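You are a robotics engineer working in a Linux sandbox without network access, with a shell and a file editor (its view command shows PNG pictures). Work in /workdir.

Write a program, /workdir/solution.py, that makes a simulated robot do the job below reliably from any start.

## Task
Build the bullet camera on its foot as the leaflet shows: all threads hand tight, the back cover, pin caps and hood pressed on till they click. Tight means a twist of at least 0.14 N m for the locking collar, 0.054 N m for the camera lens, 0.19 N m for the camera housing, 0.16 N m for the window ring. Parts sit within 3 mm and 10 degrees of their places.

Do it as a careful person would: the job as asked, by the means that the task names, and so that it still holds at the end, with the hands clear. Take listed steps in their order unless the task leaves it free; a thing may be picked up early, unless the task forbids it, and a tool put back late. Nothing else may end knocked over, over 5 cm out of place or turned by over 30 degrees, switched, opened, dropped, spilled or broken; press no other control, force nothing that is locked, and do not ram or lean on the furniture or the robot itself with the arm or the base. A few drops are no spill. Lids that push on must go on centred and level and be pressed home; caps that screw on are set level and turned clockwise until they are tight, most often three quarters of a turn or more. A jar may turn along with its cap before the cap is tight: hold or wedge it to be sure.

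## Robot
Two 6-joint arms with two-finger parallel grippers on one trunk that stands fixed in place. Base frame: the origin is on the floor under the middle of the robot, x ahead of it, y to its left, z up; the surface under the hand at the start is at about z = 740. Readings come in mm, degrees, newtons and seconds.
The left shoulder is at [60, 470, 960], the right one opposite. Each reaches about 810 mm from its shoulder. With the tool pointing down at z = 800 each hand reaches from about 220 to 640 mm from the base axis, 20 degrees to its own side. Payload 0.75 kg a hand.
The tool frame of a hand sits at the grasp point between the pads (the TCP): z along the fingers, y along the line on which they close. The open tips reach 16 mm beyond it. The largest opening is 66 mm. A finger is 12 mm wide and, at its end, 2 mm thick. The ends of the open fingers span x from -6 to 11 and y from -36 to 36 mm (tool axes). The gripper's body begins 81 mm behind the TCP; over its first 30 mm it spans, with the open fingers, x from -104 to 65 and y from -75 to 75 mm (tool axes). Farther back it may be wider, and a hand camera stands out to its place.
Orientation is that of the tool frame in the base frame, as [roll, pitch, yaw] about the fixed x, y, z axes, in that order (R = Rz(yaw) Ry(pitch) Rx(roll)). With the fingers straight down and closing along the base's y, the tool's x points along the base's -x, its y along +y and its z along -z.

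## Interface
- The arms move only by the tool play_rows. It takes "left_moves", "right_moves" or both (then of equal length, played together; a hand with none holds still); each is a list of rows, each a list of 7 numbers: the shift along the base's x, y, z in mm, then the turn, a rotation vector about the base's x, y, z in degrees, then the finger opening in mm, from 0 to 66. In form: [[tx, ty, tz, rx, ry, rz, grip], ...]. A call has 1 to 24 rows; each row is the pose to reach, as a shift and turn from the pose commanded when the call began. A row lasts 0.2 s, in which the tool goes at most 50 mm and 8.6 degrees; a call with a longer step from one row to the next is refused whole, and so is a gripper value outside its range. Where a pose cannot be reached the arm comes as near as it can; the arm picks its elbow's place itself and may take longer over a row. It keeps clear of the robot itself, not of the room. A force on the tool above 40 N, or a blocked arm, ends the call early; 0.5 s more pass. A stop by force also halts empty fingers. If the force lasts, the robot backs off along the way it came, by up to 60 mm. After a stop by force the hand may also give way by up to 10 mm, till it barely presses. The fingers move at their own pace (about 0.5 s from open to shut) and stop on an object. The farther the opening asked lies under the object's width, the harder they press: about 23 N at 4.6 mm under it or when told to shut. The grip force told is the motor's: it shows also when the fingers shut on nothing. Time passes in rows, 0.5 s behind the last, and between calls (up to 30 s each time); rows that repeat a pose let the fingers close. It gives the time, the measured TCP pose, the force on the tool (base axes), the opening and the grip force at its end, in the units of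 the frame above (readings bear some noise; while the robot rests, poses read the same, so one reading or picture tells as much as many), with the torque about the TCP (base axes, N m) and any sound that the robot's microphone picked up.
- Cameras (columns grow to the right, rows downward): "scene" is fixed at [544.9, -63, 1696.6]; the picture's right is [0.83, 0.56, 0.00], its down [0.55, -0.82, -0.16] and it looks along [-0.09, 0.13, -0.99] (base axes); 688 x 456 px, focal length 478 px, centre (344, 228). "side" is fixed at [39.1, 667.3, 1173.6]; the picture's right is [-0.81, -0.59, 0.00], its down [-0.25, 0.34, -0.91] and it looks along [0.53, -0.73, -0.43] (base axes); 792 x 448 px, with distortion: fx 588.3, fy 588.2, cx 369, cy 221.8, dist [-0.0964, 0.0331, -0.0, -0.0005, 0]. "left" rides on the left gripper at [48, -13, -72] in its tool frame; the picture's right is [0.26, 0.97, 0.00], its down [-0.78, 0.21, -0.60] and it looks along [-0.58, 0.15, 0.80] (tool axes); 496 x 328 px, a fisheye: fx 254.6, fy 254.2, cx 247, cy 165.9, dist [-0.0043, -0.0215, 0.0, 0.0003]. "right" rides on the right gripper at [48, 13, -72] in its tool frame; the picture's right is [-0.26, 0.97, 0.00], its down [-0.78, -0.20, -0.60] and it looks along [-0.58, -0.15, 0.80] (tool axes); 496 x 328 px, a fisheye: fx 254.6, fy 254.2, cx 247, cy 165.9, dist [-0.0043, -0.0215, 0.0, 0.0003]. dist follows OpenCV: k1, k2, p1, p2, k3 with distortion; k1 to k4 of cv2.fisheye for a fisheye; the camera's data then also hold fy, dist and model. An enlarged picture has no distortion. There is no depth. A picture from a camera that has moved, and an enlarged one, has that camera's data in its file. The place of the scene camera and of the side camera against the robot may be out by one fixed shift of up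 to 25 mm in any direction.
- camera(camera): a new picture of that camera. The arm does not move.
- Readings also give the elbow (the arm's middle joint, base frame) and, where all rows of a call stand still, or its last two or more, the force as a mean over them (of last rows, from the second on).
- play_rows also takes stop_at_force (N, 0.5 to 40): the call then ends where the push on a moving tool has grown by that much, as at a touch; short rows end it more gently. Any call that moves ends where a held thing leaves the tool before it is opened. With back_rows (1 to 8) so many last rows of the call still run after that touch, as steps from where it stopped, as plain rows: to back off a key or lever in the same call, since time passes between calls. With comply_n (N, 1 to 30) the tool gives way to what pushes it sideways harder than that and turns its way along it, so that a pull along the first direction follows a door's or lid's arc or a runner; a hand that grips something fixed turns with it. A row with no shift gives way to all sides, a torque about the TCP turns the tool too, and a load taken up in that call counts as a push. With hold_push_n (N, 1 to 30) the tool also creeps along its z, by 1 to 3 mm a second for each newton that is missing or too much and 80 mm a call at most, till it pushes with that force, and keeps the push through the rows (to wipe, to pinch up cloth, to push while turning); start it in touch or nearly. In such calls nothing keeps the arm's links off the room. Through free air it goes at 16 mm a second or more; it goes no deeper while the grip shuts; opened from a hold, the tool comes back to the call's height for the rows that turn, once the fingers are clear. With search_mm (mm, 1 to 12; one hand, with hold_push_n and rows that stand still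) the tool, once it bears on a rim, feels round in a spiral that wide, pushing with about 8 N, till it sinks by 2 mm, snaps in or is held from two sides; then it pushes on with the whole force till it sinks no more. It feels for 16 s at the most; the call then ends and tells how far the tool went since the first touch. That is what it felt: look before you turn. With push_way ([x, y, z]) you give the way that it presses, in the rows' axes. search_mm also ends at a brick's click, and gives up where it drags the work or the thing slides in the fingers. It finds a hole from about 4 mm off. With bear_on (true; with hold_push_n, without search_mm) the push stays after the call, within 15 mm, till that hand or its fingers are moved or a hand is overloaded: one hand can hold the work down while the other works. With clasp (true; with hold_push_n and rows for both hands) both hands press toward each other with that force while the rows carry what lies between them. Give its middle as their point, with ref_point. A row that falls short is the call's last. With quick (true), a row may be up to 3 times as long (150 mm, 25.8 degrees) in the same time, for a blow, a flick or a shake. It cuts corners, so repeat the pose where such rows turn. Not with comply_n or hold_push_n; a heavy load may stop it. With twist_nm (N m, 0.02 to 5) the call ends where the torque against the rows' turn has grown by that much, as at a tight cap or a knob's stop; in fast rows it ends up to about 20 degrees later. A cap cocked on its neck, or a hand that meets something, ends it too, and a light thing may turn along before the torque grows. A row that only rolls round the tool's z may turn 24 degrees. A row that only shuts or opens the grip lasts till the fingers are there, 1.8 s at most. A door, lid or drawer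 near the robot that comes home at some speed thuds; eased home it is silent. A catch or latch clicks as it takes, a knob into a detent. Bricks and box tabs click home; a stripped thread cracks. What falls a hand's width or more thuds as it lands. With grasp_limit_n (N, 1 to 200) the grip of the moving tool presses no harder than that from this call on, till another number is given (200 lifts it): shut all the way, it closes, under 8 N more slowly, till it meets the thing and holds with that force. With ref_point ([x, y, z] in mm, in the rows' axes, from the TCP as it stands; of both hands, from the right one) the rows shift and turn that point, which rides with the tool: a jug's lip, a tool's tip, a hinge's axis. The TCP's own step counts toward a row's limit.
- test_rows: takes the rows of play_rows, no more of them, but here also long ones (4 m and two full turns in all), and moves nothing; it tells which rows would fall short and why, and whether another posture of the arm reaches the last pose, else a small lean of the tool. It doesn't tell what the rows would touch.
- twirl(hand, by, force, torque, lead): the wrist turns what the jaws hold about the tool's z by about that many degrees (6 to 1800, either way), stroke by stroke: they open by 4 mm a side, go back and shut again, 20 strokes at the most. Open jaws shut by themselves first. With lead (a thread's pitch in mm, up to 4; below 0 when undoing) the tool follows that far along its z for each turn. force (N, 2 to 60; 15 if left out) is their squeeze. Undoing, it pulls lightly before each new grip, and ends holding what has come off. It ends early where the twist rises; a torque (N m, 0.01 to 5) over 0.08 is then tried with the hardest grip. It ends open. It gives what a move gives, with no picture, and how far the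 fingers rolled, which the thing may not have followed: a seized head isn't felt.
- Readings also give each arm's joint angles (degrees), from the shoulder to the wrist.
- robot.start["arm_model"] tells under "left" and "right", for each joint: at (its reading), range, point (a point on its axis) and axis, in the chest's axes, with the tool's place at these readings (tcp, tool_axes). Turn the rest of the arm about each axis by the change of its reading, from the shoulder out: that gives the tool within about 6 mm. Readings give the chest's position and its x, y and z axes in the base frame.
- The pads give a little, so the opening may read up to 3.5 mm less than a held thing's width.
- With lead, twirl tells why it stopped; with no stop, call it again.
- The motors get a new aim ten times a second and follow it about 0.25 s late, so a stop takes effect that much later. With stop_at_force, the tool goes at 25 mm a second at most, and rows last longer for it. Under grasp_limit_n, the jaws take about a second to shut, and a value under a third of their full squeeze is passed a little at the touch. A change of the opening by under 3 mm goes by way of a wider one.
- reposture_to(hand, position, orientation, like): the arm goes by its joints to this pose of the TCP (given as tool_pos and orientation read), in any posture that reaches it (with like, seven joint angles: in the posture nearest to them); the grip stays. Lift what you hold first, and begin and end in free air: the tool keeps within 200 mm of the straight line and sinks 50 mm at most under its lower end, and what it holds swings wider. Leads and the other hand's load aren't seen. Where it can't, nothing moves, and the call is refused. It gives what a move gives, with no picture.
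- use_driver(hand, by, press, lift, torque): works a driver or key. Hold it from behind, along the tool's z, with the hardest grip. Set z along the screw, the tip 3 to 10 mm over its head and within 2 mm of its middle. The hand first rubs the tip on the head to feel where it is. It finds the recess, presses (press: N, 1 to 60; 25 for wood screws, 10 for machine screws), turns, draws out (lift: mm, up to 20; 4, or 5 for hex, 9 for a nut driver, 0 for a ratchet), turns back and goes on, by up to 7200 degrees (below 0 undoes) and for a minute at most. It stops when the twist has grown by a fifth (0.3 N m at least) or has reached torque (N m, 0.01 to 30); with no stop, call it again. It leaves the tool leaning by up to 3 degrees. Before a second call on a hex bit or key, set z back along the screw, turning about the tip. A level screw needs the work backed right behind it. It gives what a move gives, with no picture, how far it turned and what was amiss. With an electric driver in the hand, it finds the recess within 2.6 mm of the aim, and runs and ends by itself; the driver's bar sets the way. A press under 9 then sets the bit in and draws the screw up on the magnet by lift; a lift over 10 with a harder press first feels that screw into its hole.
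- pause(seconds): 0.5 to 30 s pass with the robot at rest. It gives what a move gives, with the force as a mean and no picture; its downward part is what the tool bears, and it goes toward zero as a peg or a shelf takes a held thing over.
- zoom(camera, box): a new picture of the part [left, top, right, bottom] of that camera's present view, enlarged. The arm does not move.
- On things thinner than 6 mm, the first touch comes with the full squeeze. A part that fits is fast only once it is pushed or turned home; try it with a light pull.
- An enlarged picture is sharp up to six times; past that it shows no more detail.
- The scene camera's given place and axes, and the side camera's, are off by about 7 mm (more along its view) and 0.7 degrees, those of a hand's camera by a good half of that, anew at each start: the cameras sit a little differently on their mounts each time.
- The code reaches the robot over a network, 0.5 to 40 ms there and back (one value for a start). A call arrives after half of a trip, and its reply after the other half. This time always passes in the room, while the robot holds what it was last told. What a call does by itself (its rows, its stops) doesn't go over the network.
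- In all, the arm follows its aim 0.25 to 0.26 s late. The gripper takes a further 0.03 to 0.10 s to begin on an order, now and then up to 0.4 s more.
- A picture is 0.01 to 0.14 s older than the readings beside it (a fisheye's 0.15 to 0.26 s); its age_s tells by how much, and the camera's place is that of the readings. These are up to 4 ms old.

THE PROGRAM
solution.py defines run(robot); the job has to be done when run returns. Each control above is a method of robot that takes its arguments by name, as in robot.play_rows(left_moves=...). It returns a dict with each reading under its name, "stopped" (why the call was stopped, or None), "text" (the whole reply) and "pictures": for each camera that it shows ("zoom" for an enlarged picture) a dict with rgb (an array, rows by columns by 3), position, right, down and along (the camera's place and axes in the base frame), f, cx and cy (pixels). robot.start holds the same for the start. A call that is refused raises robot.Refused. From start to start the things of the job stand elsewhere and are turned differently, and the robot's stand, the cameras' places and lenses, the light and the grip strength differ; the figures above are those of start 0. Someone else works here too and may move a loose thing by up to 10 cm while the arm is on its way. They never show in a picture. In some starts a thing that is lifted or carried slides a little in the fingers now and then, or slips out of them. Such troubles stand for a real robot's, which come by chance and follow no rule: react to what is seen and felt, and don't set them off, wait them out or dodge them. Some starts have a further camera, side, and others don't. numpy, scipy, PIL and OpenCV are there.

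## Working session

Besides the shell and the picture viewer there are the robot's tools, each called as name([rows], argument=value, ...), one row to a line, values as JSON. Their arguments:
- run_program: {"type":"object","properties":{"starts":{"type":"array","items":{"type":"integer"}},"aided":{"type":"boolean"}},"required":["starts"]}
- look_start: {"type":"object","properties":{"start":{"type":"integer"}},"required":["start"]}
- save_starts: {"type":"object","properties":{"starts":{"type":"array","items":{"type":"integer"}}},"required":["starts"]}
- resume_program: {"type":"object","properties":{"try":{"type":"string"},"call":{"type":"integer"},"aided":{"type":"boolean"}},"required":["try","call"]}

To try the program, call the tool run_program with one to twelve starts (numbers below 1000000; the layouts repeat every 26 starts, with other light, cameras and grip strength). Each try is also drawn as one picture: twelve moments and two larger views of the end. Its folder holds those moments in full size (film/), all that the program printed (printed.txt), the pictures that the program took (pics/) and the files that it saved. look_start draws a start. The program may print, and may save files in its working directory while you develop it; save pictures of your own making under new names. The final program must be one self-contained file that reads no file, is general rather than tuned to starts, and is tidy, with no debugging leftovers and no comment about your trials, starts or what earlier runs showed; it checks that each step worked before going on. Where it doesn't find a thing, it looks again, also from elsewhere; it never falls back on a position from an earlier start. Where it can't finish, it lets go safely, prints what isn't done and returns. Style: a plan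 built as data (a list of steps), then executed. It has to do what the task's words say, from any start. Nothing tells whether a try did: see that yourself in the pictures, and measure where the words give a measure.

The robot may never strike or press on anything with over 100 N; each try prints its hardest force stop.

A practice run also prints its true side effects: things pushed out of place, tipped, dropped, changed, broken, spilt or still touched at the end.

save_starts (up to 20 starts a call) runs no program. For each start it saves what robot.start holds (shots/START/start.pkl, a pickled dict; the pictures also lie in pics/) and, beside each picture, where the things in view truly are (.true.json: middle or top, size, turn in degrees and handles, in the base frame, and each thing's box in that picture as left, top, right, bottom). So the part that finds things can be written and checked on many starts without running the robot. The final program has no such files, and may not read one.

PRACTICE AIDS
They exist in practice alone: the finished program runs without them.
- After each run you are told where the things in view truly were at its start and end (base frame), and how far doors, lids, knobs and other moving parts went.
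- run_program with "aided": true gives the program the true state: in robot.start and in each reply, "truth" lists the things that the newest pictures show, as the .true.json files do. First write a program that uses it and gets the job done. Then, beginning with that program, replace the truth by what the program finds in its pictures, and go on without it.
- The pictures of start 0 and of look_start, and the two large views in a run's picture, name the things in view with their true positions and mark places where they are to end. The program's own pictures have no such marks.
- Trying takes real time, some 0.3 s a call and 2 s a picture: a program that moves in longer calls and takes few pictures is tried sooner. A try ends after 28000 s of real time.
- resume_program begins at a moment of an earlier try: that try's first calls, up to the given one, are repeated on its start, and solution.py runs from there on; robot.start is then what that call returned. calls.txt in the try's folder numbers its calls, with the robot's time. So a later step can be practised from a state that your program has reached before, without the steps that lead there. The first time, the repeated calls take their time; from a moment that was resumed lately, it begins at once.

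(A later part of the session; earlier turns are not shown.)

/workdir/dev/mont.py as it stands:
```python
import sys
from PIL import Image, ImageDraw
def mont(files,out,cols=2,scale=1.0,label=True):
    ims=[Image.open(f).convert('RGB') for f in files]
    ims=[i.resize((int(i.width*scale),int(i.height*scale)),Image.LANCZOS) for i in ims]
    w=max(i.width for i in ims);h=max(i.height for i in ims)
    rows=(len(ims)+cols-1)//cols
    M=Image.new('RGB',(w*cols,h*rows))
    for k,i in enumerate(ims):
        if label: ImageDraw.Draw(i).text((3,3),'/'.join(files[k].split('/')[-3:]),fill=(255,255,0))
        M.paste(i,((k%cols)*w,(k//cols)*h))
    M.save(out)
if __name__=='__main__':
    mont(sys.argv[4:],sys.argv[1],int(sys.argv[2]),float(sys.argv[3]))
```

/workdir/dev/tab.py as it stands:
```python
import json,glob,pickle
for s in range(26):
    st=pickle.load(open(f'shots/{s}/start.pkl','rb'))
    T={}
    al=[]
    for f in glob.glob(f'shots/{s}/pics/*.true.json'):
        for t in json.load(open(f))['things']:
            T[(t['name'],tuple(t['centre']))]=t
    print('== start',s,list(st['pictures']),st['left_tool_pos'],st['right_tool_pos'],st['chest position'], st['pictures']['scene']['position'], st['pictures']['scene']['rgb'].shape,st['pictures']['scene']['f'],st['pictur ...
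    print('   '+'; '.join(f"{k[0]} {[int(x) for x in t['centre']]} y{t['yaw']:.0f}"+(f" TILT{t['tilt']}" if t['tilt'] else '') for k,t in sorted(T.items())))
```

```bash
cd /workdir
cat > dev/kin.py <<'E'
import numpy as np
from scipy.spatial.transform import Rotation as Rot
def rot(v):
    return Rot.from_rotvec(np.radians(np.asarray(v,float))).as_matrix()
def rotvec(R):
    return np.degrees(Rot.from_matrix(R).as_rotvec())
def pose(R,p):
    T=np.eye(4);T[:3,:3]=R;T[:3,3]=p;return T
def inv(T):
    return pose(T[:3,:3].T,-T[:3,:3].T@T[:3,3])
def read_pose(r,h):
    return pose(Rot.from_euler('xyz',r[h+'_orientation'],degrees=True).as_matrix(),r[h+'_tool_pos'])
IDX=[0,1,3,4,5,6]
class Chain:
    def __init__(s,m,chest):
        s.at=np.array(m['at'])[IDX]; s.pt=np.array(m['point'])[IDX]+chest; s.ax=np.array(m['axis'])[IDX]
        s.ax/=np.linalg.norm(s.ax,axis=1)[:,None]
        U,_,V=np.linalg.svd(np.array(m['tool_axes']).T)
        s.T0=pose(U@V,np.array(m['tcp'])+chest); s.rng=np.array(m['range'])[IDX]
    def fk(s,q,jac=False):
        T=np.eye(4);A=[];P=[]
        for i in range(6):
            A.append(T[:3,:3]@s.ax[i]);P.append(T[:3,:3]@s.pt[i]+T[:3,3])
            R=rot(s.ax[i]*(q[i]-s.at[i])); T=T@pose(R,s.pt[i]-R@s.pt[i])
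        T=T@s.T0
        if not jac: return T
        A=np.array(A);P=np.array(P)
        return T,np.vstack([np.cross(A,T[:3,3]-P).T*np.pi/180,A.T])
    def ik(s,T,q):
        q=np.array(q,float)
        for _ in range(50):
            F,J=s.fk(q,True); e=np.r_[T[:3,3]-F[:3,3],rotvec(T[:3,:3]@F[:3,:3].T)]
            d=np.linalg.solve(J.T@J+1e-4*np.eye(6),J.T@e); q+=d*min(1,20/ (abs(d).max()+1e-9))
            if abs(d).max()<1e-4:break
        return q
def tool(p,yaw,tilt,roll=0):
    """fingers point outward along yaw by tilt; camera on the near side when roll=0"""
    return pose(rot([0,0,yaw])@rot([0,-tilt,0])@np.diag([-1.,1,-1])@rot([0,0,roll]),p)
class Arm:
    def __init__(s,robot,h):
        s.robot=robot;s.h=h;s.r=robot.start;s.cmd=read_pose(s.r,h);s.grip=66
        s.chain=Chain(robot.start['arm_model'][h],np.array([0,0,960.]))
    @property
    def T(s): return read_pose(s.r,s.h)
    @property
    def q(s): return np.array(s.r[s.h+'_joint angles'])[IDX]
    def rows(s,Ts,grip=None,**kw):
        if grip is not None:s.grip=grip
        for i in range(0,len(Ts),24):
            c=Ts[i:i+24]
            rows=[[*(T[:3,3]-s.cmd[:3,3]),*rotvec(T[:3,:3]@s.cmd[:3,:3].T),s.grip] for T in c]
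            s.r=s.robot.play_rows(**{s.h+'_moves':[[float(x) for x in r] for r in rows]},**kw); s.cmd=c[-1]
            if s.r['stopped']: print('STOP',s.r['text'])
        return s.r
    def go(s,T,grip=None,step=40,ang=8,**kw):
        d=T[:3,3]-s.cmd[:3,3];w=rotvec(T[:3,:3]@s.cmd[:3,:3].T)
        n=int(max(1,np.ceil(np.linalg.norm(d)/step),np.ceil(np.linalg.norm(w)/ang)))
        return s.rows([pose(rot(w*k/n)@s.cmd[:3,:3],s.cmd[:3,3]+d*k/n) for k in range(1,n+1)],grip,**kw)
E
cat > solution.py <<'E'
import sys,time,pickle
sys.path.insert(0,'/workdir/dev')
from kin import *
def run(robot):
    t0=time.time()
    A={h:Arm(robot,h) for h in('left','right')}
    tr={t['name']:t for t in robot.start['truth']}
    d=np.array(tr['sensor board']['centre'])-[395,255,763]
    foot=np.array([530,20,790])+d
    log=[]
    for h,sg in(('left',1),('right',-1)):
        a=A[h]; o=A['right' if h=='left' else 'left']
        o.go(tool([300,-sg*350,1020],0,0))
        for p,yaw,tilt,roll in [((350,150,1000),0,0,0),((400,200,950),-40,0,0),((400,200,950),-40,0,90),((400,200,950),-40,0,-90),((330,50,950),-50,15,0),((450,100,930),-45,20,0),((480,70,900),-45,30,0),((500,50,880),-45,35,0),((500,50,880),-15,35,0),((500,50,880),-75,35,0),((480,70,900),-45,30,0),((450,250,900),-20,0,0),((300,250,900),-20,0,0)]:
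            T=tool([p[0],sg*p[1],p[2]],sg*yaw,tilt,sg*roll)
            r=a.go(T); r=a.go(T)
            qc=a.chain.ik(T,a.q); F=a.chain.fk(a.q)
            print(h,p,yaw,tilt,roll,'err',(a.T[:3,3]-T[:3,3]).round(1),rotvec(a.T[:3,:3]@T[:3,:3].T).round(1),'q',a.q,'dq',(qc-a.q).round(2),'fkerr',(F[:3,3]-a.T[:3,3]).round(1),r[h+'_force'],r[h+'_moment'])
            pic=robot.camera(camera=h)['pictures'][h]
            log.append((h,T,{k:v for k,v in r.items() if k!='truth'},pic))
        a.go(tool([300,sg*350,1020],0,0))
    pickle.dump((robot.start,log),open('log.pkl','wb'))
    print('wall',t0,time.time()-t0,r['time'])
E
```

```text
(no output)
```

run_program(starts=[0,1,2,3,4,5], aided=true)

```text
start 0: the program ran to its end; ended at 77 s after 82 calls; force stops 0; side effects: none; picture: runs/005_start0/film.png
truly, at the start (base frame, mm): sealing ring middle [575.0, 251.0, 760.0], turned -90.0 degrees; power board middle [485.0, 255.0, 763.0], turned -90.0 degrees; sensor board middle [395.0, 255.0, 763.0], turned -90.0 degrees; infrared board middle [395.0, 175.0, 762.0], turned -90.0 degrees; short spacer middle [321.0, 106.0, 755.0], turned 12.0 degrees; short spacer middle [349.0, 309.0, 755.0], turned -35.0 degrees; short spacer middle [572.0, 88.0, 755.0], turned -71.0 degrees; short spacer middle [587.0, 1.0, 755.0], turned -150.0 degrees; locking collar middle [457.0, 325.0, 754.0], turned -105.0 degrees; back cover middle [448.0, 90.0, 788.0], turned -46.0 degrees; camera lens middle [592.0, -82.0, 763.0], turned 124.0 degrees; pin cap middle [395.0, -297.0, 746.0], turned 66.0 degrees; pin cap middle [583.0, -24.0, 756.0], turned -91.0 degrees; camera housing middle [293.0, 36.0, 772.0], turned 152.0 degrees; window ring middle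 [497.0, -69.0, 758.0], turned -19.0 degrees; sun hood middle [569.0, -169.0, 773.0], turned 66.0 degrees
truly, at the end (base frame, mm): sealing ring middle [575.0, 251.0, 760.0], turned -90.0 degrees; power board middle [485.0, 255.0, 763.0], turned -90.0 degrees; sensor board middle [395.0, 255.0, 763.0], turned -90.0 degrees; infrared board middle [395.0, 175.0, 762.0], turned -90.0 degrees; short spacer middle [321.0, 106.0, 755.0], turned 12.0 degrees; short spacer middle [349.0, 309.0, 755.0], turned -35.0 degrees; short spacer middle [572.0, 88.0, 755.0], turned -71.0 degrees; short spacer middle [587.0, 1.0, 755.0], turned -150.0 degrees; locking collar middle [457.0, 325.0, 754.0], turned -105.0 degrees; back cover middle [448.0, 90.0, 788.0], turned -46.0 degrees; camera lens middle [592.0, -82.0, 763.0], turned 124.0 degrees; pin cap middle [395.0, -297.0, 746.0], turned 66.0 degrees; pin cap middle [583.0, -24.0, 756.0], turned -91.0 degrees; camera housing middle [293.0, 36.0, 772.0], turned 152.0 degrees; window ring middle [497.0, -69.0, 758.0], turned -19.0 degrees; sun hood middle [569.0, -169.0, 773.0], turned 66.0 degrees
 (400, 200, 950) -40 0 0 err [-2.3  2.1  6.3] [ 0.8  0.6 -0.3] q [38.4 16.7 87.7  1.  75.7 -1.6] dq [ 0.06  0.37  0.6  -1.   -1.02  0.01] fkerr [-0.  -0.2 -0.4] [-1.1, 0.5, 3.7] [-0.1, 0.11, -0.11]
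right (400, 200, 950) -40 0 90 err [-1.8 -2.7  3. ] [-0.8  2.6 -0.6] q [ 37.9  18.   86.3   0.9  78.2 -91.8] dq [ 0.56 -0.94  2.02 -0.94 -3.57  0.22] fkerr [0.2 0.2 0.2] [-8.5, -6.4, -2.0] [0.1, -0.08, -0.12]
right (400, 200, 950) -40 0 -90 err [-1.1 -2.8 -2.3] [-1.2  0.2  0.2] q [38.6 17.3 88.5 -0.8 75.1 88.6] dq [-0.15 -0.23 -0.19  0.84 -0.47 -0.21] fkerr [ 0.1 -0.2 -0.4] [2.2, 1.2, -2.3] [0.12, -0.03, 0.13]
right (330, 50, 950) -50 15 0 err [ 0.  -6.5  1.7] [-0.1  1.1 -0.1] q [57.3 19.3 85.9 -1.2 60.7  7.9] dq [ 0.8   0.71 -0.74 -1.21 -0.66  1.09] fkerr [-0.2 -0.1 -0.6] [-5.9, -9.3, -2.3] [0.01, -0.03, -0.08]
right (450, 100, 930) -45 20 0 err [-2.1 -5.8 -2.6] [0.5 1.4 0.2] q [42.4 24.9 82.8  2.7 53.  -3.8] dq [ 0.87  0.5  -1.21 -1.96  0.06  1.69] fkerr [0.1 0.3 0.1] [-7.7, -6.5, -0.4] [-0.11, 0.07, -0.03]
right (480, 70, 900) -45 30 0 err [ 0.9 -4.  -0.5] [0.4 0.8 0.3] q [42.5 30.3 82.5  3.5 37.7 -4.8] dq [ 0.81  0.14 -0.31 -2.12 -0.26  2.19] fkerr [ 0.1 -0.1 -0.4] [-2.1, -3.6, 2.0] [-0.09, 0.14, -0.05]
right (500, 50, 880) -45 35 0 err [-1.3 -5.9 -2.2] [-0.1  1.3  0.5] q [42.6 34.9 80.4  4.6 30.8 -5.9] dq [ 0.76  0.39 -0.69 -2.73 -0.72  2.89] fkerr [-0.2  0.3  0.5] [-8.4, -8.1, 2.0] [-0.16, 0.11, 0.06]
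right (500, 50, 880) -15 35 0 err [-2.3 -4.3 -1.7] [0.  0.2 0.6] q [ 49.5  37.6  75.7 -29.2  40.5  52. ] dq [ 0.35  0.89 -1.85 -0.27  1.22  0.54] fkerr [ 0.5 -0.3  0.3] [-8.1, -8.9, 1.3] [-0.03, -0.08, 0.1]
right (500, 50, 880) -75 35 0 err [-5.4 -2.9 -1.3] [0.1 1.8 0.8] q [ 36.6  39.   73.1  32.1  45.4 -56.9] dq [ 0.41  0.11 -0.37 -1.35 -1.78  0.93] fkerr [ 0.1  0.  -0.2] [-10.5, -8.0, 2.0] [-0.06, -0.06, -0.08]
right (480, 70, 900) -45 30 0 err [ -1.2  -3.4 -10.8] [-0.3  1.4  0.7] q [42.7 31.2 82.7  3.6 37.4 -5.1] dq [ 0.61 -0.76 -0.51 -2.22  0.04  2.49] fkerr [-0.1  0.1  0. ] [9.6, 7.8, -2.6] [0.08, -0.09, 0.03]
right (450, 250, 900) -20 0 0 err [-3.3 -0.7 -3.1] [0.4 1.1 0.4] q [29.1 22.8 90.1  1.1 67.9  8.3] dq [ 0.33 -0.16 -0.37 -1.09 -0.22  1.08] fkerr [0.2 0.1 0.1] [9.0, 4.8, -2.7] [0.05, -0.13, 0.11]
right (300, 250, 900) -20 0 0 err [-3.1 -4.   0.6] [ 0.5  0.7 -0. ] q [ 41.8   1.4 120.5   1.   58.4  21.2] dq [ 0.71  0.71 -0.87 -0.98 -0.09  1.25] fkerr [ 0.1 -0.1 -0.5] [7.0, 4.3, -2.3] [-0.04, 0.1, 0.02]
wall 1798006913.5232809 53.60397529602051 75.3

start 1: the program ran to its end; ended at 77 s after 82 calls; force stops 0; side effects: none; picture: runs/005_start1/film.png
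truly, at the start (base frame, mm): sealing ring middle [575.0, 351.0, 760.0], turned -90.0 degrees; power board middle [485.0, 355.0, 763.0], turned -90.0 degrees; sensor board middle [395.0, 355.0, 763.0], turned -90.0 degrees; infrared board middle [395.0, 275.0, 762.0], turned -90.0 degrees; short spacer middle [345.0, 88.0, 755.0], turned 106.0 degrees; short spacer middle [523.0, 303.0, 755.0], turned 148.0 degrees; short spacer middle [339.0, 57.0, 755.0], turned -86.0 degrees; short spacer middle [305.0, 54.0, 745.0], turned -94.0 degrees; locking collar middle [580.0, 424.0, 754.0], turned -77.0 degrees; back cover middle [476.0, 25.0, 788.0], turned 92.0 degrees; camera lens middle [329.0, 20.0, 763.0], turned -37.0 degrees; pin cap middle [650.0, -144.0, 744.0], turned -95.0 degrees; pin cap middle [414.0, 146.0, 756.0], turned -96.0 degrees; camera housing middle [634.0, 95.0, 777.0], turned -98.0 degrees; window ring middle [370.0, -154.0, 758.0], turned 15.0 degrees; sun hood middle [609.0, -67.0, 773.0], turned -41.0 degrees
truly, at the end (base frame, mm): sealing ring middle [575.0, 351.0, 760.0], turned -90.0 degrees; power board middle [485.0, 355.0, 763.0], turned -90.0 degrees; sensor board middle [395.0, 355.0, 763.0], turned -90.0 degrees; infrared board middle [395.0, 275.0, 762.0], turned -90.0 degrees; short spacer middle [345.0, 88.0, 755.0], turned 106.0 degrees; short spacer middle [523.0, 303.0, 755.0], turned 148.0 degrees; short spacer middle [339.0, 57.0, 755.0], turned -86.0 degrees; short spacer middle [305.0, 54.0, 745.0], turned -94.0 degrees; locking collar middle [580.0, 424.0, 754.0], turned -77.0 degrees; back cover middle [476.0, 25.0, 788.0], turned 92.0 degrees; camera lens middle [329.0, 20.0, 763.0], turned -37.0 degrees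; pin cap middle [650.0, -144.0, 744.0], turned -95.0 degrees; pin cap middle [414.0, 146.0, 756.0], turned -96.0 degrees; camera housing middle [634.0, 95.0, 777.0], turned -98.0 degrees; window ring middle [370.0, -154.0, 758.0], turned 15.0 degrees; sun hood middle [609.0, -67.0, 773.0], turned -41.0 degrees
ht (400, 200, 950) -40 0 0 err [-0.1  1.2  9.9] [ 1.   0.5 -0.3] q [38.1 16.5 87.1  1.2 76.1 -1.9] dq [ 0.36  0.56  1.22 -1.2  -1.45  0.32] fkerr [-0.   0.4  0.6] [1.4, 2.0, 4.1] [-0.13, 0.04, -0.12]
right (400, 200, 950) -40 0 90 err [-2.1 -3.6  3.3] [-1.5  2.7 -0.6] q [ 38.   18.1  86.1   0.5  78.7 -91.5] dq [ 0.47 -1.07  2.28 -0.55 -4.11 -0.06] fkerr [0.4 0.1 0.3] [-7.4, -5.9, -1.1] [0.04, -0.02, -0.11]
right (400, 200, 950) -40 0 -90 err [ 0.1 -0.8 -1.4] [-0.7 -0.2 -0.1] q [38.6 17.2 88.3 -0.6 74.7 88.8] dq [-0.16 -0.15  0.04  0.65 -0.1  -0.42] fkerr [ 0.4 -0.   0.5] [8.8, 5.4, 0.9] [-0.14, 0.1, 0.1]
right (330, 50, 950) -50 15 0 err [-1.2 -6.9  0. ] [-0.2  1.6 -0.4] q [57.3 19.4 85.9 -0.9 60.9  8.1] dq [ 0.81  0.6  -0.72 -1.51 -0.88  0.9 ] fkerr [-0.1  0.2  0.1] [-5.8, -9.9, -1.5] [-0.17, 0.06, -0.1]
right (450, 100, 930) -45 20 0 err [ 0.  -4.7  0. ] [0.1 1.9 0.1] q [42.3 25.5 81.1  2.7 54.8 -3.8] dq [ 0.98 -0.11  0.52 -1.97 -1.76  1.7 ] fkerr [ 0.  -0.1  0.3] [-9.8, -8.6, -1.1] [-0.05, -0.04, -0.12]
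right (480, 70, 900) -45 30 0 err [ 1.6 -3.6  5.2] [1.  1.1 0.3] q [42.3 29.9 82.   4.5 38.5 -5.5] dq [ 1.02  0.53  0.21 -3.12 -1.09  2.91] fkerr [-0.3  0.1  0. ] [2.0, 1.4, 4.7] [-0.12, 0.11, -0.05]
right (500, 50, 880) -45 35 0 err [-0.6 -7.7 -1. ] [0.  1.7 0.2] q [42.3 34.8 80.4  5.1 31.2 -6.1] dq [ 1.07  0.48 -0.67 -3.24 -1.15  3.11] fkerr [-0.  -0.1 -0.3] [-8.2, -7.8, 1.8] [-0.09, 0.17, -0.08]
right (500, 50, 880) -15 35 0 err [-1.6 -4.8 -1.3] [0.  0.6 0.7] q [ 49.3  37.7  75.4 -28.3  40.8  51. ] dq [ 0.54  0.78 -1.53 -1.17  0.89  1.54] fkerr [ 0.2 -0.3 -0.5] [-8.3, -10.6, 0.5] [0.09, -0.01, 0.16]
right (500, 50, 880) -75 35 0 err [-5.2 -1.7 -2.3] [-0.3  2.5  0.9] q [ 36.7  39.5  72.1  31.6  46.5 -56.2] dq [ 0.33 -0.41  0.66 -0.86 -2.91  0.25] fkerr [-0.5  0.1  0.2] [-13.3, -7.4, 1.2] [0.0, -0.09, -0.13]
right (480, 70, 900) -45 30 0 err [-0.2 -2.6 -9.9] [-0.2  1.7  0.6] q [42.6 31.4 82.1  3.9 38.  -5.2] dq [ 0.72 -0.97  0.11 -2.52 -0.59  2.61] fkerr [-0.1 -0.2  0.1] [10.3, 8.5, -1.6] [-0.07, 0.11, 0.1]
right (450, 250, 900) -20 0 0 err [-2.4  3.6 -2.8] [0.7 1.3 0.5] q [29.4 23.3 89.3  1.3 68.3  8.4] dq [ 0.03 -0.67  0.45 -1.29 -0.65  0.99] fkerr [ 0.  -0.4 -0.2] [9.5, 5.9, -1.4] [0.05, -0.09, 0.13]
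right (300, 250, 900) -20 0 0 err [-2.4 -2.3  6.4] [0.7 0.8 0.1] q [ 41.8   0.9 119.7   1.2  59.6  21.1] dq [ 0.71  1.21 -0.05 -1.18 -1.32  1.36] fkerr [-0.  -0.5  0.2] [7.2, 6.0, -1.1] [-0.03, 0.13, 0.13]
wall 1798006892.0367362 57.569894313812256 75.7

start 2: the program ran to its end; ended at 75 s after 82 calls; force stops 0; side effects: none; picture: runs/005_start2/film.png
truly, at the start (base frame, mm): sealing ring middle [575.0, 251.0, 760.0], turned -90.0 degrees; power board middle [485.0, 255.0, 763.0], turned -90.0 degrees; sensor board middle [395.0, 255.0, 763.0], turned -90.0 degrees; infrared board middle [395.0, 175.0, 762.0], turned -90.0 degrees; short spacer middle [354.0, 287.0, 755.0], turned 67.0 degrees; short spacer middle [610.0, -89.0, 755.0], turned -68.0 degrees; short spacer middle [491.0, -38.0, 755.0], turned -168.0 degrees; short spacer middle [353.0, 65.0, 755.0], turned -36.0 degrees; locking collar middle [538.0, -119.0, 756.0], turned -149.0 degrees; back cover middle [613.0, 113.0, 788.0], turned -88.0 degrees; camera lens middle [463.0, -140.0, 763.0], turned 60.0 degrees; pin cap middle [340.0, -168.0, 756.0], turned -104.0 degrees; pin cap middle [455.0, 31.0, 756.0], turned 123.0 degrees; camera housing middle [325.0, -219.0, 777.0], turned 92.0 degrees; window ring middle [322.0, -39.0, 758.0], turned 133.0 degrees; sun hood middle [562.0, -191.0, 773.0], turned -105.0 degrees
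truly, at the end (base frame, mm): sealing ring middle [575.0, 251.0, 760.0], turned -90.0 degrees; power board middle [485.0, 255.0, 763.0], turned -90.0 degrees; sensor board middle [395.0, 255.0, 763.0], turned -90.0 degrees; infrared board middle [395.0, 175.0, 762.0], turned -90.0 degrees; short spacer middle [354.0, 287.0, 755.0], turned 67.0 degrees; short spacer middle [610.0, -89.0, 755.0], turned -68.0 degrees; short spacer middle [491.0, -38.0, 755.0], turned -168.0 degrees; short spacer middle [353.0, 65.0, 755.0], turned -36.0 degrees; locking collar middle [538.0, -119.0, 756.0], turned -149.0 degrees; back cover middle [613.0, 113.0, 788.0], turned -88.0 degrees; camera lens middle [463.0, -140.0, 763.0], turned 60.0 degrees; pin cap middle [340.0, -168.0, 756.0], turned -104.0 degrees; pin cap middle [455.0, 31.0, 756.0], turned 123.0 degrees; camera housing middle [325.0, -219.0, 777.0], turned 92.0 degrees; window ring middle [322.0, -39.0, 758.0], turned 133.0 degrees; sun hood middle [562.0, -191.0, 773.0], turned -105.0 degrees
, 200, 950) -40 0 0 err [-2.1  1.4  5.8] [0.8 0.4 0. ] q [38.3 16.5 88.   1.  75.4 -1.9] dq [ 0.16  0.58  0.3  -1.   -0.73  0.32] fkerr [-0.  -0.4  0.1] [0.3, 1.3, 3.7] [-0.1, 0.09, -0.09]
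right (400, 200, 950) -40 0 90 err [-2.7 -1.9  1.4] [-1.1  2.4 -0.2] q [ 38.2  18.   86.6   0.6  77.9 -91.8] dq [ 0.28 -0.95  1.74 -0.65 -3.29  0.25] fkerr [ 0.1 -0.   0.4] [-7.1, -5.2, -1.0] [0.03, -0.02, -0.16]
right (400, 200, 950) -40 0 -90 err [-0.3 -3.3 -3.8] [-1.   0.4  0.1] q [38.4 17.4 88.5 -0.5 75.  88.5] dq [ 0.05 -0.34 -0.17  0.55 -0.39 -0.11] fkerr [-0.1  0.2  0.4] [1.9, -0.2, -2.3] [0.07, -0.09, 0.13]
right (330, 50, 950) -50 15 0 err [-0.2 -4.8 -0.8] [-0.1  1.1 -0.2] q [57.4 19.7 85.8 -1.2 60.4  8.2] dq [ 0.71  0.32 -0.64 -1.21 -0.37  0.8 ] fkerr [ 0.  -0.2 -0.7] [-3.9, -7.0, 0.1] [-0.09, 0.13, -0.12]
right (450, 100, 930) -45 20 0 err [-4.4 -3.4 -1.3] [0.  1.3 0.5] q [42.9 24.9 82.4  2.1 53.7 -3.4] dq [ 0.38  0.51 -0.81 -1.37 -0.64  1.3 ] fkerr [ 0.1 -0.3  0.4] [-10.0, -8.1, -0.6] [-0.05, 0.08, -0.09]
right (480, 70, 900) -45 30 0 err [-1.6 -0.6  4.6] [0.8 0.7 0.5] q [42.9 29.8 82.4  3.6 37.8 -4.6] dq [ 0.42  0.65 -0.21 -2.22 -0.37  2.01] fkerr [0.2 0.  0.1] [1.5, 2.7, 4.5] [-0.14, 0.15, -0.09]
right (500, 50, 880) -45 35 0 err [-4.8 -5.1 -3.9] [-0.   1.4  0.3] q [42.9 34.7 81.1  4.3 30.4 -5.1] dq [ 0.47  0.6  -1.39 -2.43 -0.33  2.11] fkerr [ 0.  -0.2  0.4] [-9.8, -8.9, 1.4] [-0.11, 0.16, -0.07]
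right (500, 50, 880) -15 35 0 err [-2.  -5.8 -3.2] [-0.2  0.6  0.5] q [ 49.4  37.7  75.7 -28.9  40.8  51.6] dq [ 0.44  0.79 -1.83 -0.57  0.9   0.94] fkerr [-0.  -0.2  0.2] [-9.2, -11.2, 1.6] [0.04, -0.02, 0.1]
right (500, 50, 880) -75 35 0 err [-6.8 -1.3 -3.2] [-0.   1.9  0.6] q [ 36.9  39.1  73.3  31.9  44.9 -56.5] dq [ 0.13  0.01 -0.59 -1.17 -1.28  0.57] fkerr [ 0.3 -0.1 -0.4] [-11.9, -7.3, 0.8] [-0.01, -0.08, -0.09]
right (480, 70, 900) -45 30 0 err [ -0.5  -3.4 -11.5] [-0.2  1.5  0.8] q [42.6 31.4 82.5  3.7 37.4 -5.4] dq [ 0.72 -0.95 -0.31 -2.32  0.03  2.81] fkerr [ 0.3 -0.   0.1] [10.1, 8.4, -3.8] [0.04, -0.06, 0.07]
right (450, 250, 900) -20 0 0 err [-2.6  1.2 -4.1] [0.3 1.1 0.5] q [29.4 23.2 89.8  0.9 67.9  8.5] dq [ 0.03 -0.55 -0.07 -0.89 -0.23  0.89] fkerr [-0.2  0.2 -0.5] [11.4, 7.2, -2.4] [0.03, -0.13, 0.07]
right (300, 250, 900) -20 0 0 err [-0.3 -2.1  0.7] [0.3 0.6 0.1] q [ 41.9   1.9 119.7   0.8  58.7  21.3] dq [ 0.61  0.22 -0.07 -0.78 -0.41  1.16] fkerr [-0.1  0.2  0.3] [8.7, 4.9, -0.8] [-0.02, 0.1, 0.1]
wall 1798006891.5272167 58.231449842453 73.7

start 3: the program ran to its end; ended at 75 s after 82 calls; force stops 0; side effects: none; picture: runs/005_start3/film.png
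truly, at the start (base frame, mm): sealing ring middle [575.0, 251.0, 760.0], turned -90.0 degrees; power board middle [485.0, 255.0, 763.0], turned -90.0 degrees; sensor board middle [395.0, 255.0, 763.0], turned -90.0 degrees; infrared board middle [395.0, 175.0, 762.0], turned -90.0 degrees; short spacer middle [295.0, 153.0, 745.0], turned -26.0 degrees; short spacer middle [497.0, -133.0, 755.0], turned -38.0 degrees; short spacer middle [582.0, -42.0, 755.0], turned 41.0 degrees; locking collar middle [444.0, -142.0, 756.0], turned -36.0 degrees; back cover middle [565.0, 177.0, 788.0], turned -13.0 degrees; camera lens middle [533.0, -149.0, 763.0], turned 87.0 degrees; pin cap middle [538.0, -290.0, 744.0], turned 179.0 degrees; camera housing middle [598.0, -108.0, 777.0], turned -19.0 degrees; window ring middle [367.0, -233.0, 758.0], turned 95.0 degrees; sun hood middle [418.0, 50.0, 773.0], turned -137.0 degrees; camera kit board middle [480.0, 20.0, 752.0], turned -90.0 degrees; camera foot middle [530.0, 20.0, 771.0], turned -90.0 degrees
truly, at the end (base frame, mm): sealing ring middle [575.0, 251.0, 760.0], turned -90.0 degrees; power board middle [485.0, 255.0, 763.0], turned -90.0 degrees; sensor board middle [395.0, 255.0, 763.0], turned -90.0 degrees; infrared board middle [395.0, 175.0, 762.0], turned -90.0 degrees; short spacer middle [295.0, 153.0, 745.0], turned -26.0 degrees; short spacer middle [497.0, -133.0, 755.0], turned -38.0 degrees; short spacer middle [582.0, -42.0, 755.0], turned 41.0 degrees; locking collar middle [444.0, -142.0, 756.0], turned -36.0 degrees; back cover middle [565.0, 177.0, 788.0], turned -13.0 degrees; camera lens middle [533.0, -149.0, 763.0], turned 87.0 degrees; camera housing middle [598.0, -108.0, 777.0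], turned -19.0 degrees; window ring middle [367.0, -233.0, 758.0], turned 95.0 degrees; sun hood middle [418.0, 50.0, 773.0], turned -137.0 degrees; red t-shirt middle [420.0, -470.0, 773.0], its own corners (two of the hem, then the upper outer ends) [[403.0, -336.0, 758.0], [396.0, -455.0, 812.0], [543.0, -376.0, 746.0], [333.0, -384.0, 789.0]], the middle of its top edge [459.0, -596.0, 757.0], 14% lying open; grey washing basket middle [430.0, -476.0, 760.0], turned -90.0 degrees
right (400, 200, 950) -40 0 0 err [-1.3  1.6  4.6] [ 0.8  0.4 -0.3] q [38.3 16.7 87.9  1.  75.2 -1.7] dq [ 0.16  0.36  0.4  -1.   -0.53  0.1 ] fkerr [0.1 0.2 0.2] [1.7, 2.2, 3.9] [-0.06, 0.18, -0.13]
right (400, 200, 950) -40 0 90 err [-1.4 -2.3  0.6] [-1.   2.3 -0.6] q [ 38.1  18.1  86.6   0.6  77.7 -91.5] dq [ 0.36 -1.06  1.73 -0.65 -3.09 -0.08] fkerr [-0.3  0.3  0.3] [-4.6, -3.3, -0.3] [0.02, 0.12, -0.12]
right (400, 200, 950) -40 0 -90 err [ 0.6 -1.9 -4.3] [-1.1  0.1 -0. ] q [38.5 17.6 88.3 -0.8 74.8 88.7] dq [-0.05 -0.54  0.01  0.84 -0.18 -0.32] fkerr [ 0.4 -0.4  0.3] [5.0, 3.5, -0.2] [-0.11, 0.02, 0.12]
right (330, 50, 950) -50 15 0 err [-1.4 -4.4 -1.8] [0.  1.3 0.1] q [57.5 19.7 85.9 -1.  60.3  8. ] dq [ 0.61  0.3  -0.74 -1.41 -0.27  0.98] fkerr [-0.1  0.1 -0.3] [-6.3, -9.0, -1.4] [-0.14, 0.04, -0.06]
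right (450, 100, 930) -45 20 0 err [-4.5 -2.2 -1.7] [0.3 1.4 0.3] q [42.9 25.1 82.3  2.4 53.6 -3.3] dq [ 0.38  0.29 -0.7  -1.67 -0.54  1.18] fkerr [ 0.1 -0.3 -0.4] [-5.9, -4.7, 0.3] [-0.08, 0.16, -0.01]
right (480, 70, 900) -45 30 0 err [-3.6 -1.8  0.3] [0.2 1.5 0.5] q [42.9 30.2 82.2  3.6 38.7 -4.5] dq [ 0.42  0.23 -0.01 -2.21 -1.27  1.88] fkerr [ 0.5 -0.1  0. ] [-6.2, -5.4, 1.6] [-0.16, 0.13, -0.07]
right (500, 50, 880) -45 35 0 err [-4.2 -3.4 -3.1] [0.1 1.5 0.6] q [42.9 35.  80.5  4.7 30.7 -5.7] dq [ 0.46  0.28 -0.79 -2.82 -0.63  2.68] fkerr [ 0.2 -0.1 -0.2] [-9.9, -7.6, 1.1] [-0.11, 0.15, -0.05]
right (500, 50, 880) -15 35 0 err [-1.1 -4.9 -3. ] [-0.2  0.4  0.3] q [ 49.4  37.9  75.4 -29.2  40.8  52. ] dq [ 0.45  0.58 -1.55 -0.27  0.91  0.53] fkerr [ 0.4 -0.6 -0. ] [-9.2, -10.9, 0.9] [0.08, -0.1, 0.08]
right (500, 50, 880) -75 35 0 err [-5.5 -1.5 -3.5] [-0.1  1.7  0.7] q [ 36.8  39.3  73.   31.9  45.1 -56.7] dq [ 0.21 -0.2  -0.27 -1.15 -1.49  0.72] fkerr [-0.  -0.  -0.6] [-12.6, -8.7, 1.3] [0.01, -0.11, -0.06]
right (480, 70, 900) -45 30 0 err [  0.2  -2.3 -11.6] [-0.1  1.7  0.6] q [42.6 31.7 82.   4.  37.8 -5.3] dq [ 0.72 -1.27  0.19 -2.61 -0.37  2.68] fkerr [-0.1  0.1 -0.4] [10.7, 7.7, -2.0] [0.03, -0.04, 0.04]
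right (450, 250, 900) -20 0 0 err [ 0.9  1.2 -4.4] [0.7 1.1 0.4] q [29.  23.6 89.1  1.2 68.   8.2] dq [ 0.43 -0.97  0.63 -1.19 -0.33  1.17] fkerr [-0.  -0.1 -0.1] [10.8, 6.9, -2.1] [0.06, -0.09, 0.1]
right (300, 250, 900) -20 0 0 err [2.2 0.5 0.3] [0.6 0.6 0.1] q [ 41.8   2.4 119.2   1.   58.4  21.1] dq [ 0.71 -0.3   0.43 -0.98 -0.1   1.35] fkerr [ 0.1  0.  -0. ] [8.3, 5.5, -1.2] [-0.03, 0.08, 0.08]
wall 1798006891.7503211 56.46484375 73.2

start 4: the program ran to its end; ended at 74 s after 82 calls; force stops 0; side effects: none; picture: runs/005_start4/film.png
truly, at the start (base frame, mm): sealing ring middle [575.0, 301.0, 760.0], turned -90.0 degrees; power board middle [485.0, 305.0, 763.0], turned -90.0 degrees; sensor board middle [395.0, 305.0, 763.0], turned -90.0 degrees; infrared board middle [395.0, 225.0, 762.0], turned -90.0 degrees; short spacer middle [294.0, 366.0, 745.0], turned -104.0 degrees; short spacer middle [418.0, -8.0, 755.0], turned 90.0 degrees; short spacer middle [326.0, -121.0, 755.0], turned 46.0 degrees; short spacer middle [582.0, 44.0, 755.0], turned 52.0 degrees; locking collar middle [503.0, 9.0, 756.0], turned 158.0 degrees; back cover middle [291.0, 187.0, 769.0], turned 56.0 degrees; camera lens middle [679.0, -187.0, 748.0], turned -17.0 degrees; pin cap middle [312.0, 260.0, 744.0], turned -81.0 degrees; pin cap middle [626.0, -222.0, 756.0], turned -178.0 degrees; camera housing middle [305.0, -32.0, 774.0], turned -165.0 degrees; window ring middle [491.0, -72.0, 758.0], turned -3.0 degrees; sun hood middle [535.0, -210.0, 773.0], turned -4.0 degrees
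truly, at the end (base frame, mm): sealing ring middle [575.0, 301.0, 760.0], turned -90.0 degrees; power board middle [485.0, 305.0, 763.0], turned -90.0 degrees; sensor board middle [395.0, 305.0, 763.0], turned -90.0 degrees; infrared board middle [395.0, 225.0, 762.0], turned -90.0 degrees; short spacer middle [294.0, 366.0, 745.0], turned -104.0 degrees; short spacer middle [418.0, -8.0, 755.0], turned 90.0 degrees; short spacer middle [326.0, -121.0, 755.0], turned 46.0 degrees; short spacer middle [582.0, 44.0, 755.0], turned 52.0 degrees; locking collar middle [503.0, 9.0, 756.0], turned 158.0 degrees; back cover middle [291.0, 187.0, 769.0], turned 56.0 degrees; camera lens middle [679.0, -187.0, 748.0], turned -17.0 degrees; pin cap middle [312.0, 260.0, 744.0], turned -81.0 degrees; pin cap middle [626.0, -222.0, 756.0], turned -178.0 degrees; camera housing middle [305.0, -32.0, 774.0], turned -165.0 degrees; window ring middle [491.0, -72.0, 758.0], turned -3.0 degrees; sun hood middle [535.0, -210.0, 773.0], turned -4.0 degrees
, 200, 950) -40 0 0 err [-1.6  0.3  5.2] [0.8 0.6 0. ] q [38.1 16.6 88.   1.  75.4 -2.2] dq [ 0.35  0.49  0.3  -1.   -0.74  0.61] fkerr [ 0.4 -0.4  0. ] [0.6, 1.4, 3.2] [-0.1, 0.12, -0.14]
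right (400, 200, 950) -40 0 90 err [-3.3 -3.   0.3] [-0.8  2.5 -0.1] q [ 38.   17.9  87.1   0.9  77.4 -92.2] dq [ 0.48 -0.83  1.23 -0.94 -2.8   0.65] fkerr [ 0.5  0.3 -0.2] [-9.7, -7.1, -1.9] [0.12, -0.06, -0.1]
right (400, 200, 950) -40 0 -90 err [-1.3 -1.9 -5.3] [-0.9  0.3  0.3] q [38.6 17.4 88.9 -0.4 74.5 88.4] dq [-0.16 -0.35 -0.54  0.45  0.1  -0.02] fkerr [-0.4  0.1 -0.1] [3.9, 3.2, -2.0] [0.11, 0.04, 0.12]
right (330, 50, 950) -50 15 0 err [-2.4 -6.6 -2.1] [-0.   1.  -0.4] q [57.5 19.2 86.7 -1.3 59.9  8.5] dq [ 0.6   0.82 -1.53 -1.1   0.12  0.48] fkerr [ 0.3 -0.2  0.2] [-6.6, -8.4, -1.2] [-0.17, 0.03, -0.09]
right (450, 100, 930) -45 20 0 err [-4.9 -4.8 -5.3] [-0.   1.4  0.3] q [42.8 25.  83.1  2.2 53.  -3.4] dq [ 0.47  0.42 -1.51 -1.46  0.05  1.29] fkerr [ 0.1 -0.2  0.1] [-9.2, -7.5, 0.9] [-0.15, 0.12, -0.09]
right (480, 70, 900) -45 30 0 err [-2.9 -4.4 -0.9] [0.2 1.  0.2] q [42.8 29.8 83.2  3.1 37.6 -4.1] dq [ 0.51  0.66 -1.02 -1.71 -0.17  1.49] fkerr [ 0.4 -0.1  0.7] [-2.9, -2.3, 3.4] [-0.13, 0.1, -0.04]
right (500, 50, 880) -45 35 0 err [-4.5 -7.  -6.9] [-0.2  1.2  0.5] q [42.8 34.8 81.6  4.2 29.8 -5.5] dq [ 0.56  0.51 -1.9  -2.32  0.27  2.48] fkerr [-0.1  0.   0.2] [-7.9, -9.0, 1.3] [-0.17, 0.09, 0.1]
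right (500, 50, 880) -15 35 0 err [-3.8 -4.7 -3.8] [-0.1  0.5  0.8] q [ 49.6  37.6  76.1 -29.   40.4  51.7] dq [ 0.23  0.89 -2.23 -0.47  1.29  0.83] fkerr [-0.3  0.  -0.1] [-7.9, -9.6, 1.5] [0.11, -0.06, 0.12]
right (500, 50, 880) -75 35 0 err [-5.2 -3.1 -4. ] [-0.1  1.8  0.6] q [ 36.6  39.2  73.1  31.9  45.2 -56.8] dq [ 0.42 -0.07 -0.41 -1.17 -1.58  0.86] fkerr [ 0.5 -0.4  0.3] [-10.1, -6.4, 1.5] [0.0, -0.06, -0.13]
right (480, 70, 900) -45 30 0 err [ -1.5  -3.2 -12.6] [-0.1  1.7  0.6] q [42.7 31.4 82.7  3.9 37.4 -5.2] dq [ 0.61 -0.94 -0.52 -2.51  0.03  2.59] fkerr [-0.5  0.2 -0. ] [11.0, 8.9, -2.5] [-0.1, 0.12, 0.08]
right (450, 250, 900) -20 0 0 err [-3.7 -1.9 -4.8] [0.6 1.1 0.5] q [29.  22.7 90.6  1.1 67.4  8. ] dq [ 0.43 -0.05 -0.86 -1.09  0.26  1.38] fkerr [0.2 0.2 0.3] [10.6, 5.8, -2.4] [0.07, -0.06, 0.12]
right (300, 250, 900) -20 0 0 err [-3.7 -3.3  0.2] [0.4 0.7 0.1] q [ 42.    1.4 120.5   0.9  58.4  21.3] dq [ 0.5   0.72 -0.85 -0.88 -0.13  1.14] fkerr [ 0.2 -0.2  0.1] [7.2, 5.6, -1.4] [-0.06, 0.14, 0.12]
wall 1798006913.7376375 54.117223501205444 72.3

start 5: the program ran to its end; ended at 74 s after 82 calls; force stops 0; side effects: none; picture: runs/005_start5/film.png
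truly, at the start (base frame, mm): sealing ring middle [575.0, 251.0, 760.0], turned -90.0 degrees; power board middle [485.0, 255.0, 763.0], turned -90.0 degrees; sensor board middle [395.0, 255.0, 763.0], turned -90.0 degrees; infrared board middle [395.0, 175.0, 762.0], turned -90.0 degrees; short spacer middle [340.0, 312.0, 755.0], turned 65.0 degrees; short spacer middle [612.0, 167.0, 755.0], turned 106.0 degrees; short spacer middle [436.0, 285.0, 755.0], turned 42.0 degrees; short spacer middle [394.0, -225.0, 755.0], turned -144.0 degrees; locking collar middle [290.0, 212.0, 746.0], turned -79.0 degrees; back cover middle [612.0, 61.0, 788.0], turned -47.0 degrees; camera lens middle [311.0, 161.0, 753.0], turned 45.0 degrees; pin cap middle [579.0, -77.0, 756.0], turned 39.0 degrees; pin cap middle [327.0, -121.0, 756.0], turned 178.0 degrees; camera housing middle [345.0, -210.0, 777.0], turned 1.0 degrees; window ring middle [397.0, -64.0, 758.0], turned 140.0 degrees; sun hood middle [526.0, -203.0, 773.0], turned 111.0 degrees
truly, at the end (base frame, mm): sealing ring middle [575.0, 251.0, 760.0], turned -90.0 degrees; power board middle [485.0, 255.0, 763.0], turned -90.0 degrees; sensor board middle [395.0, 255.0, 763.0], turned -90.0 degrees; infrared board middle [395.0, 175.0, 762.0], turned -90.0 degrees; short spacer middle [340.0, 312.0, 755.0], turned 65.0 degrees; short spacer middle [612.0, 167.0, 755.0], turned 106.0 degrees; short spacer middle [436.0, 285.0, 755.0], turned 42.0 degrees; short spacer middle [394.0, -225.0, 755.0], turned -144.0 degrees; locking collar middle [290.0, 212.0, 746.0], turned -79.0 degrees; back cover middle [612.0, 61.0, 788.0], turned -47.0 degrees; camera lens middle [311.0, 161.0, 753.0], turned 45.0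 degrees; pin cap middle [579.0, -77.0, 756.0], turned 39.0 degrees; pin cap middle [327.0, -121.0, 756.0], turned 178.0 degrees; camera housing middle [345.0, -210.0, 777.0], turned 1.0 degrees; window ring middle [397.0, -64.0, 758.0], turned 140.0 degrees; sun hood middle [526.0, -203.0, 773.0], turned 111.0 degrees
00, 200, 950) -40 0 0 err [-2.  -0.1  5.6] [ 0.8  0.5 -0.1] q [38.2 16.4 88.2  0.9 75.4 -2. ] dq [ 0.26  0.66  0.13 -0.9  -0.75  0.41] fkerr [-0.1 -0.2  0.1] [0.2, 0.5, 3.2] [-0.12, 0.06, -0.13]
right (400, 200, 950) -40 0 90 err [-1.7 -2.8  2.5] [-0.9  2.1 -0.4] q [ 38.   17.8  86.8   0.6  77.6 -91.8] dq [ 0.46 -0.75  1.55 -0.65 -3.    0.23] fkerr [ 0.1 -0.1 -0.3] [-0.4, 0.0, 1.6] [-0.06, 0.14, -0.12]
right (400, 200, 950) -40 0 -90 err [ 0.3 -3.4 -3.5] [-0.8 -0.   0.1] q [38.3 17.2 88.8 -0.6 74.4 88.3] dq [ 0.15 -0.15 -0.46  0.65  0.21  0.09] fkerr [ 0.5 -0.2  0.1] [9.6, 5.5, 0.3] [-0.09, 0.08, 0.13]
right (330, 50, 950) -50 15 0 err [-1.8 -5.2  0.7] [ 0.2  1.3 -0.1] q [57.4 19.3 86.  -1.  60.4  8. ] dq [ 0.7   0.7  -0.8  -1.41 -0.39  0.99] fkerr [ 0.7 -0.1  0.1] [-5.5, -8.8, -0.4] [0.05, 0.06, -0.05]
right (450, 100, 930) -45 20 0 err [-3.9 -3.4 -0.9] [0.2 1.4 0.5] q [42.8 25.  82.3  2.4 53.8 -3.6] dq [ 0.48  0.39 -0.67 -1.67 -0.76  1.49] fkerr [-0.3 -0.2 -0.4] [-3.8, -3.1, 0.4] [-0.06, 0.19, 0.03]
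right (480, 70, 900) -45 30 0 err [-2.  -2.6  1.5] [0.2 1.3 0.3] q [42.8 30.  82.3  3.4 38.6 -4.4] dq [ 0.52  0.43 -0.08 -2.02 -1.19  1.79] fkerr [-0.  -0.3  0.5] [-3.4, -1.6, 2.3] [-0.12, 0.15, -0.04]
right (500, 50, 880) -45 35 0 err [-4.4 -4.  -2.2] [0.1 1.7 0.5] q [42.8 34.8 80.6  5.  30.9 -5.9] dq [ 0.56  0.49 -0.86 -3.13 -0.85  2.89] fkerr [ 0.2 -0.3  0.2] [-8.0, -7.3, 1.7] [-0.13, 0.13, -0.08]
right (500, 50, 880) -15 35 0 err [-1.  -5.9 -0.9] [0.1 0.5 0.7] q [ 49.3  37.5  75.7 -28.7  40.5  51.3] dq [ 0.54  0.98 -1.81 -0.79  1.19  1.25] fkerr [-0.2  0.5  0.2] [-2.6, -3.3, 2.2] [-0.17, 0.1, -0.01]
right (500, 50, 880) -75 35 0 err [-5.7 -2.5 -2. ] [-0.2  1.8  0.7] q [ 36.8  39.   73.   31.5  45.4 -56.5] dq [ 0.22  0.1  -0.26 -0.75 -1.8   0.53] fkerr [-0.   0.2  0.4] [-10.5, -7.7, 0.4] [0.01, -0.09, -0.11]
right (480, 70, 900) -45 30 0 err [ -1.4  -3.4 -12. ] [-0.2  1.9  0.9] q [42.6 31.4 82.4  4.2 37.8 -5.7] dq [ 0.72 -0.97 -0.18 -2.82 -0.39  3.09] fkerr [-0.   0.5  0.7] [11.1, 7.9, -3.5] [-0.04, -0.04, 0.13]
right (450, 250, 900) -20 0 0 err [-3.2 -2.  -3.9] [0.4 1.3 0.5] q [29.  22.9 90.2  1.  68.   8.1] dq [ 0.43 -0.27 -0.44 -0.99 -0.35  1.28] fkerr [-0.1 -0.  -0.3] [4.3, 2.9, -2.3] [0.02, -0.11, 0.1]
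right (300, 250, 900) -20 0 0 err [-0.9 -2.9  3.3] [0.5 0.8 0.1] q [ 41.7   1.5 119.7   1.   59.2  21. ] dq [ 0.81  0.6  -0.04 -0.98 -0.92  1.45] fkerr [-0.1 -0.2 -0.1] [6.7, 5.1, -1.6] [-0.02, 0.16, 0.09]
wall 1798006891.5463238 57.69507074356079 72.7
```

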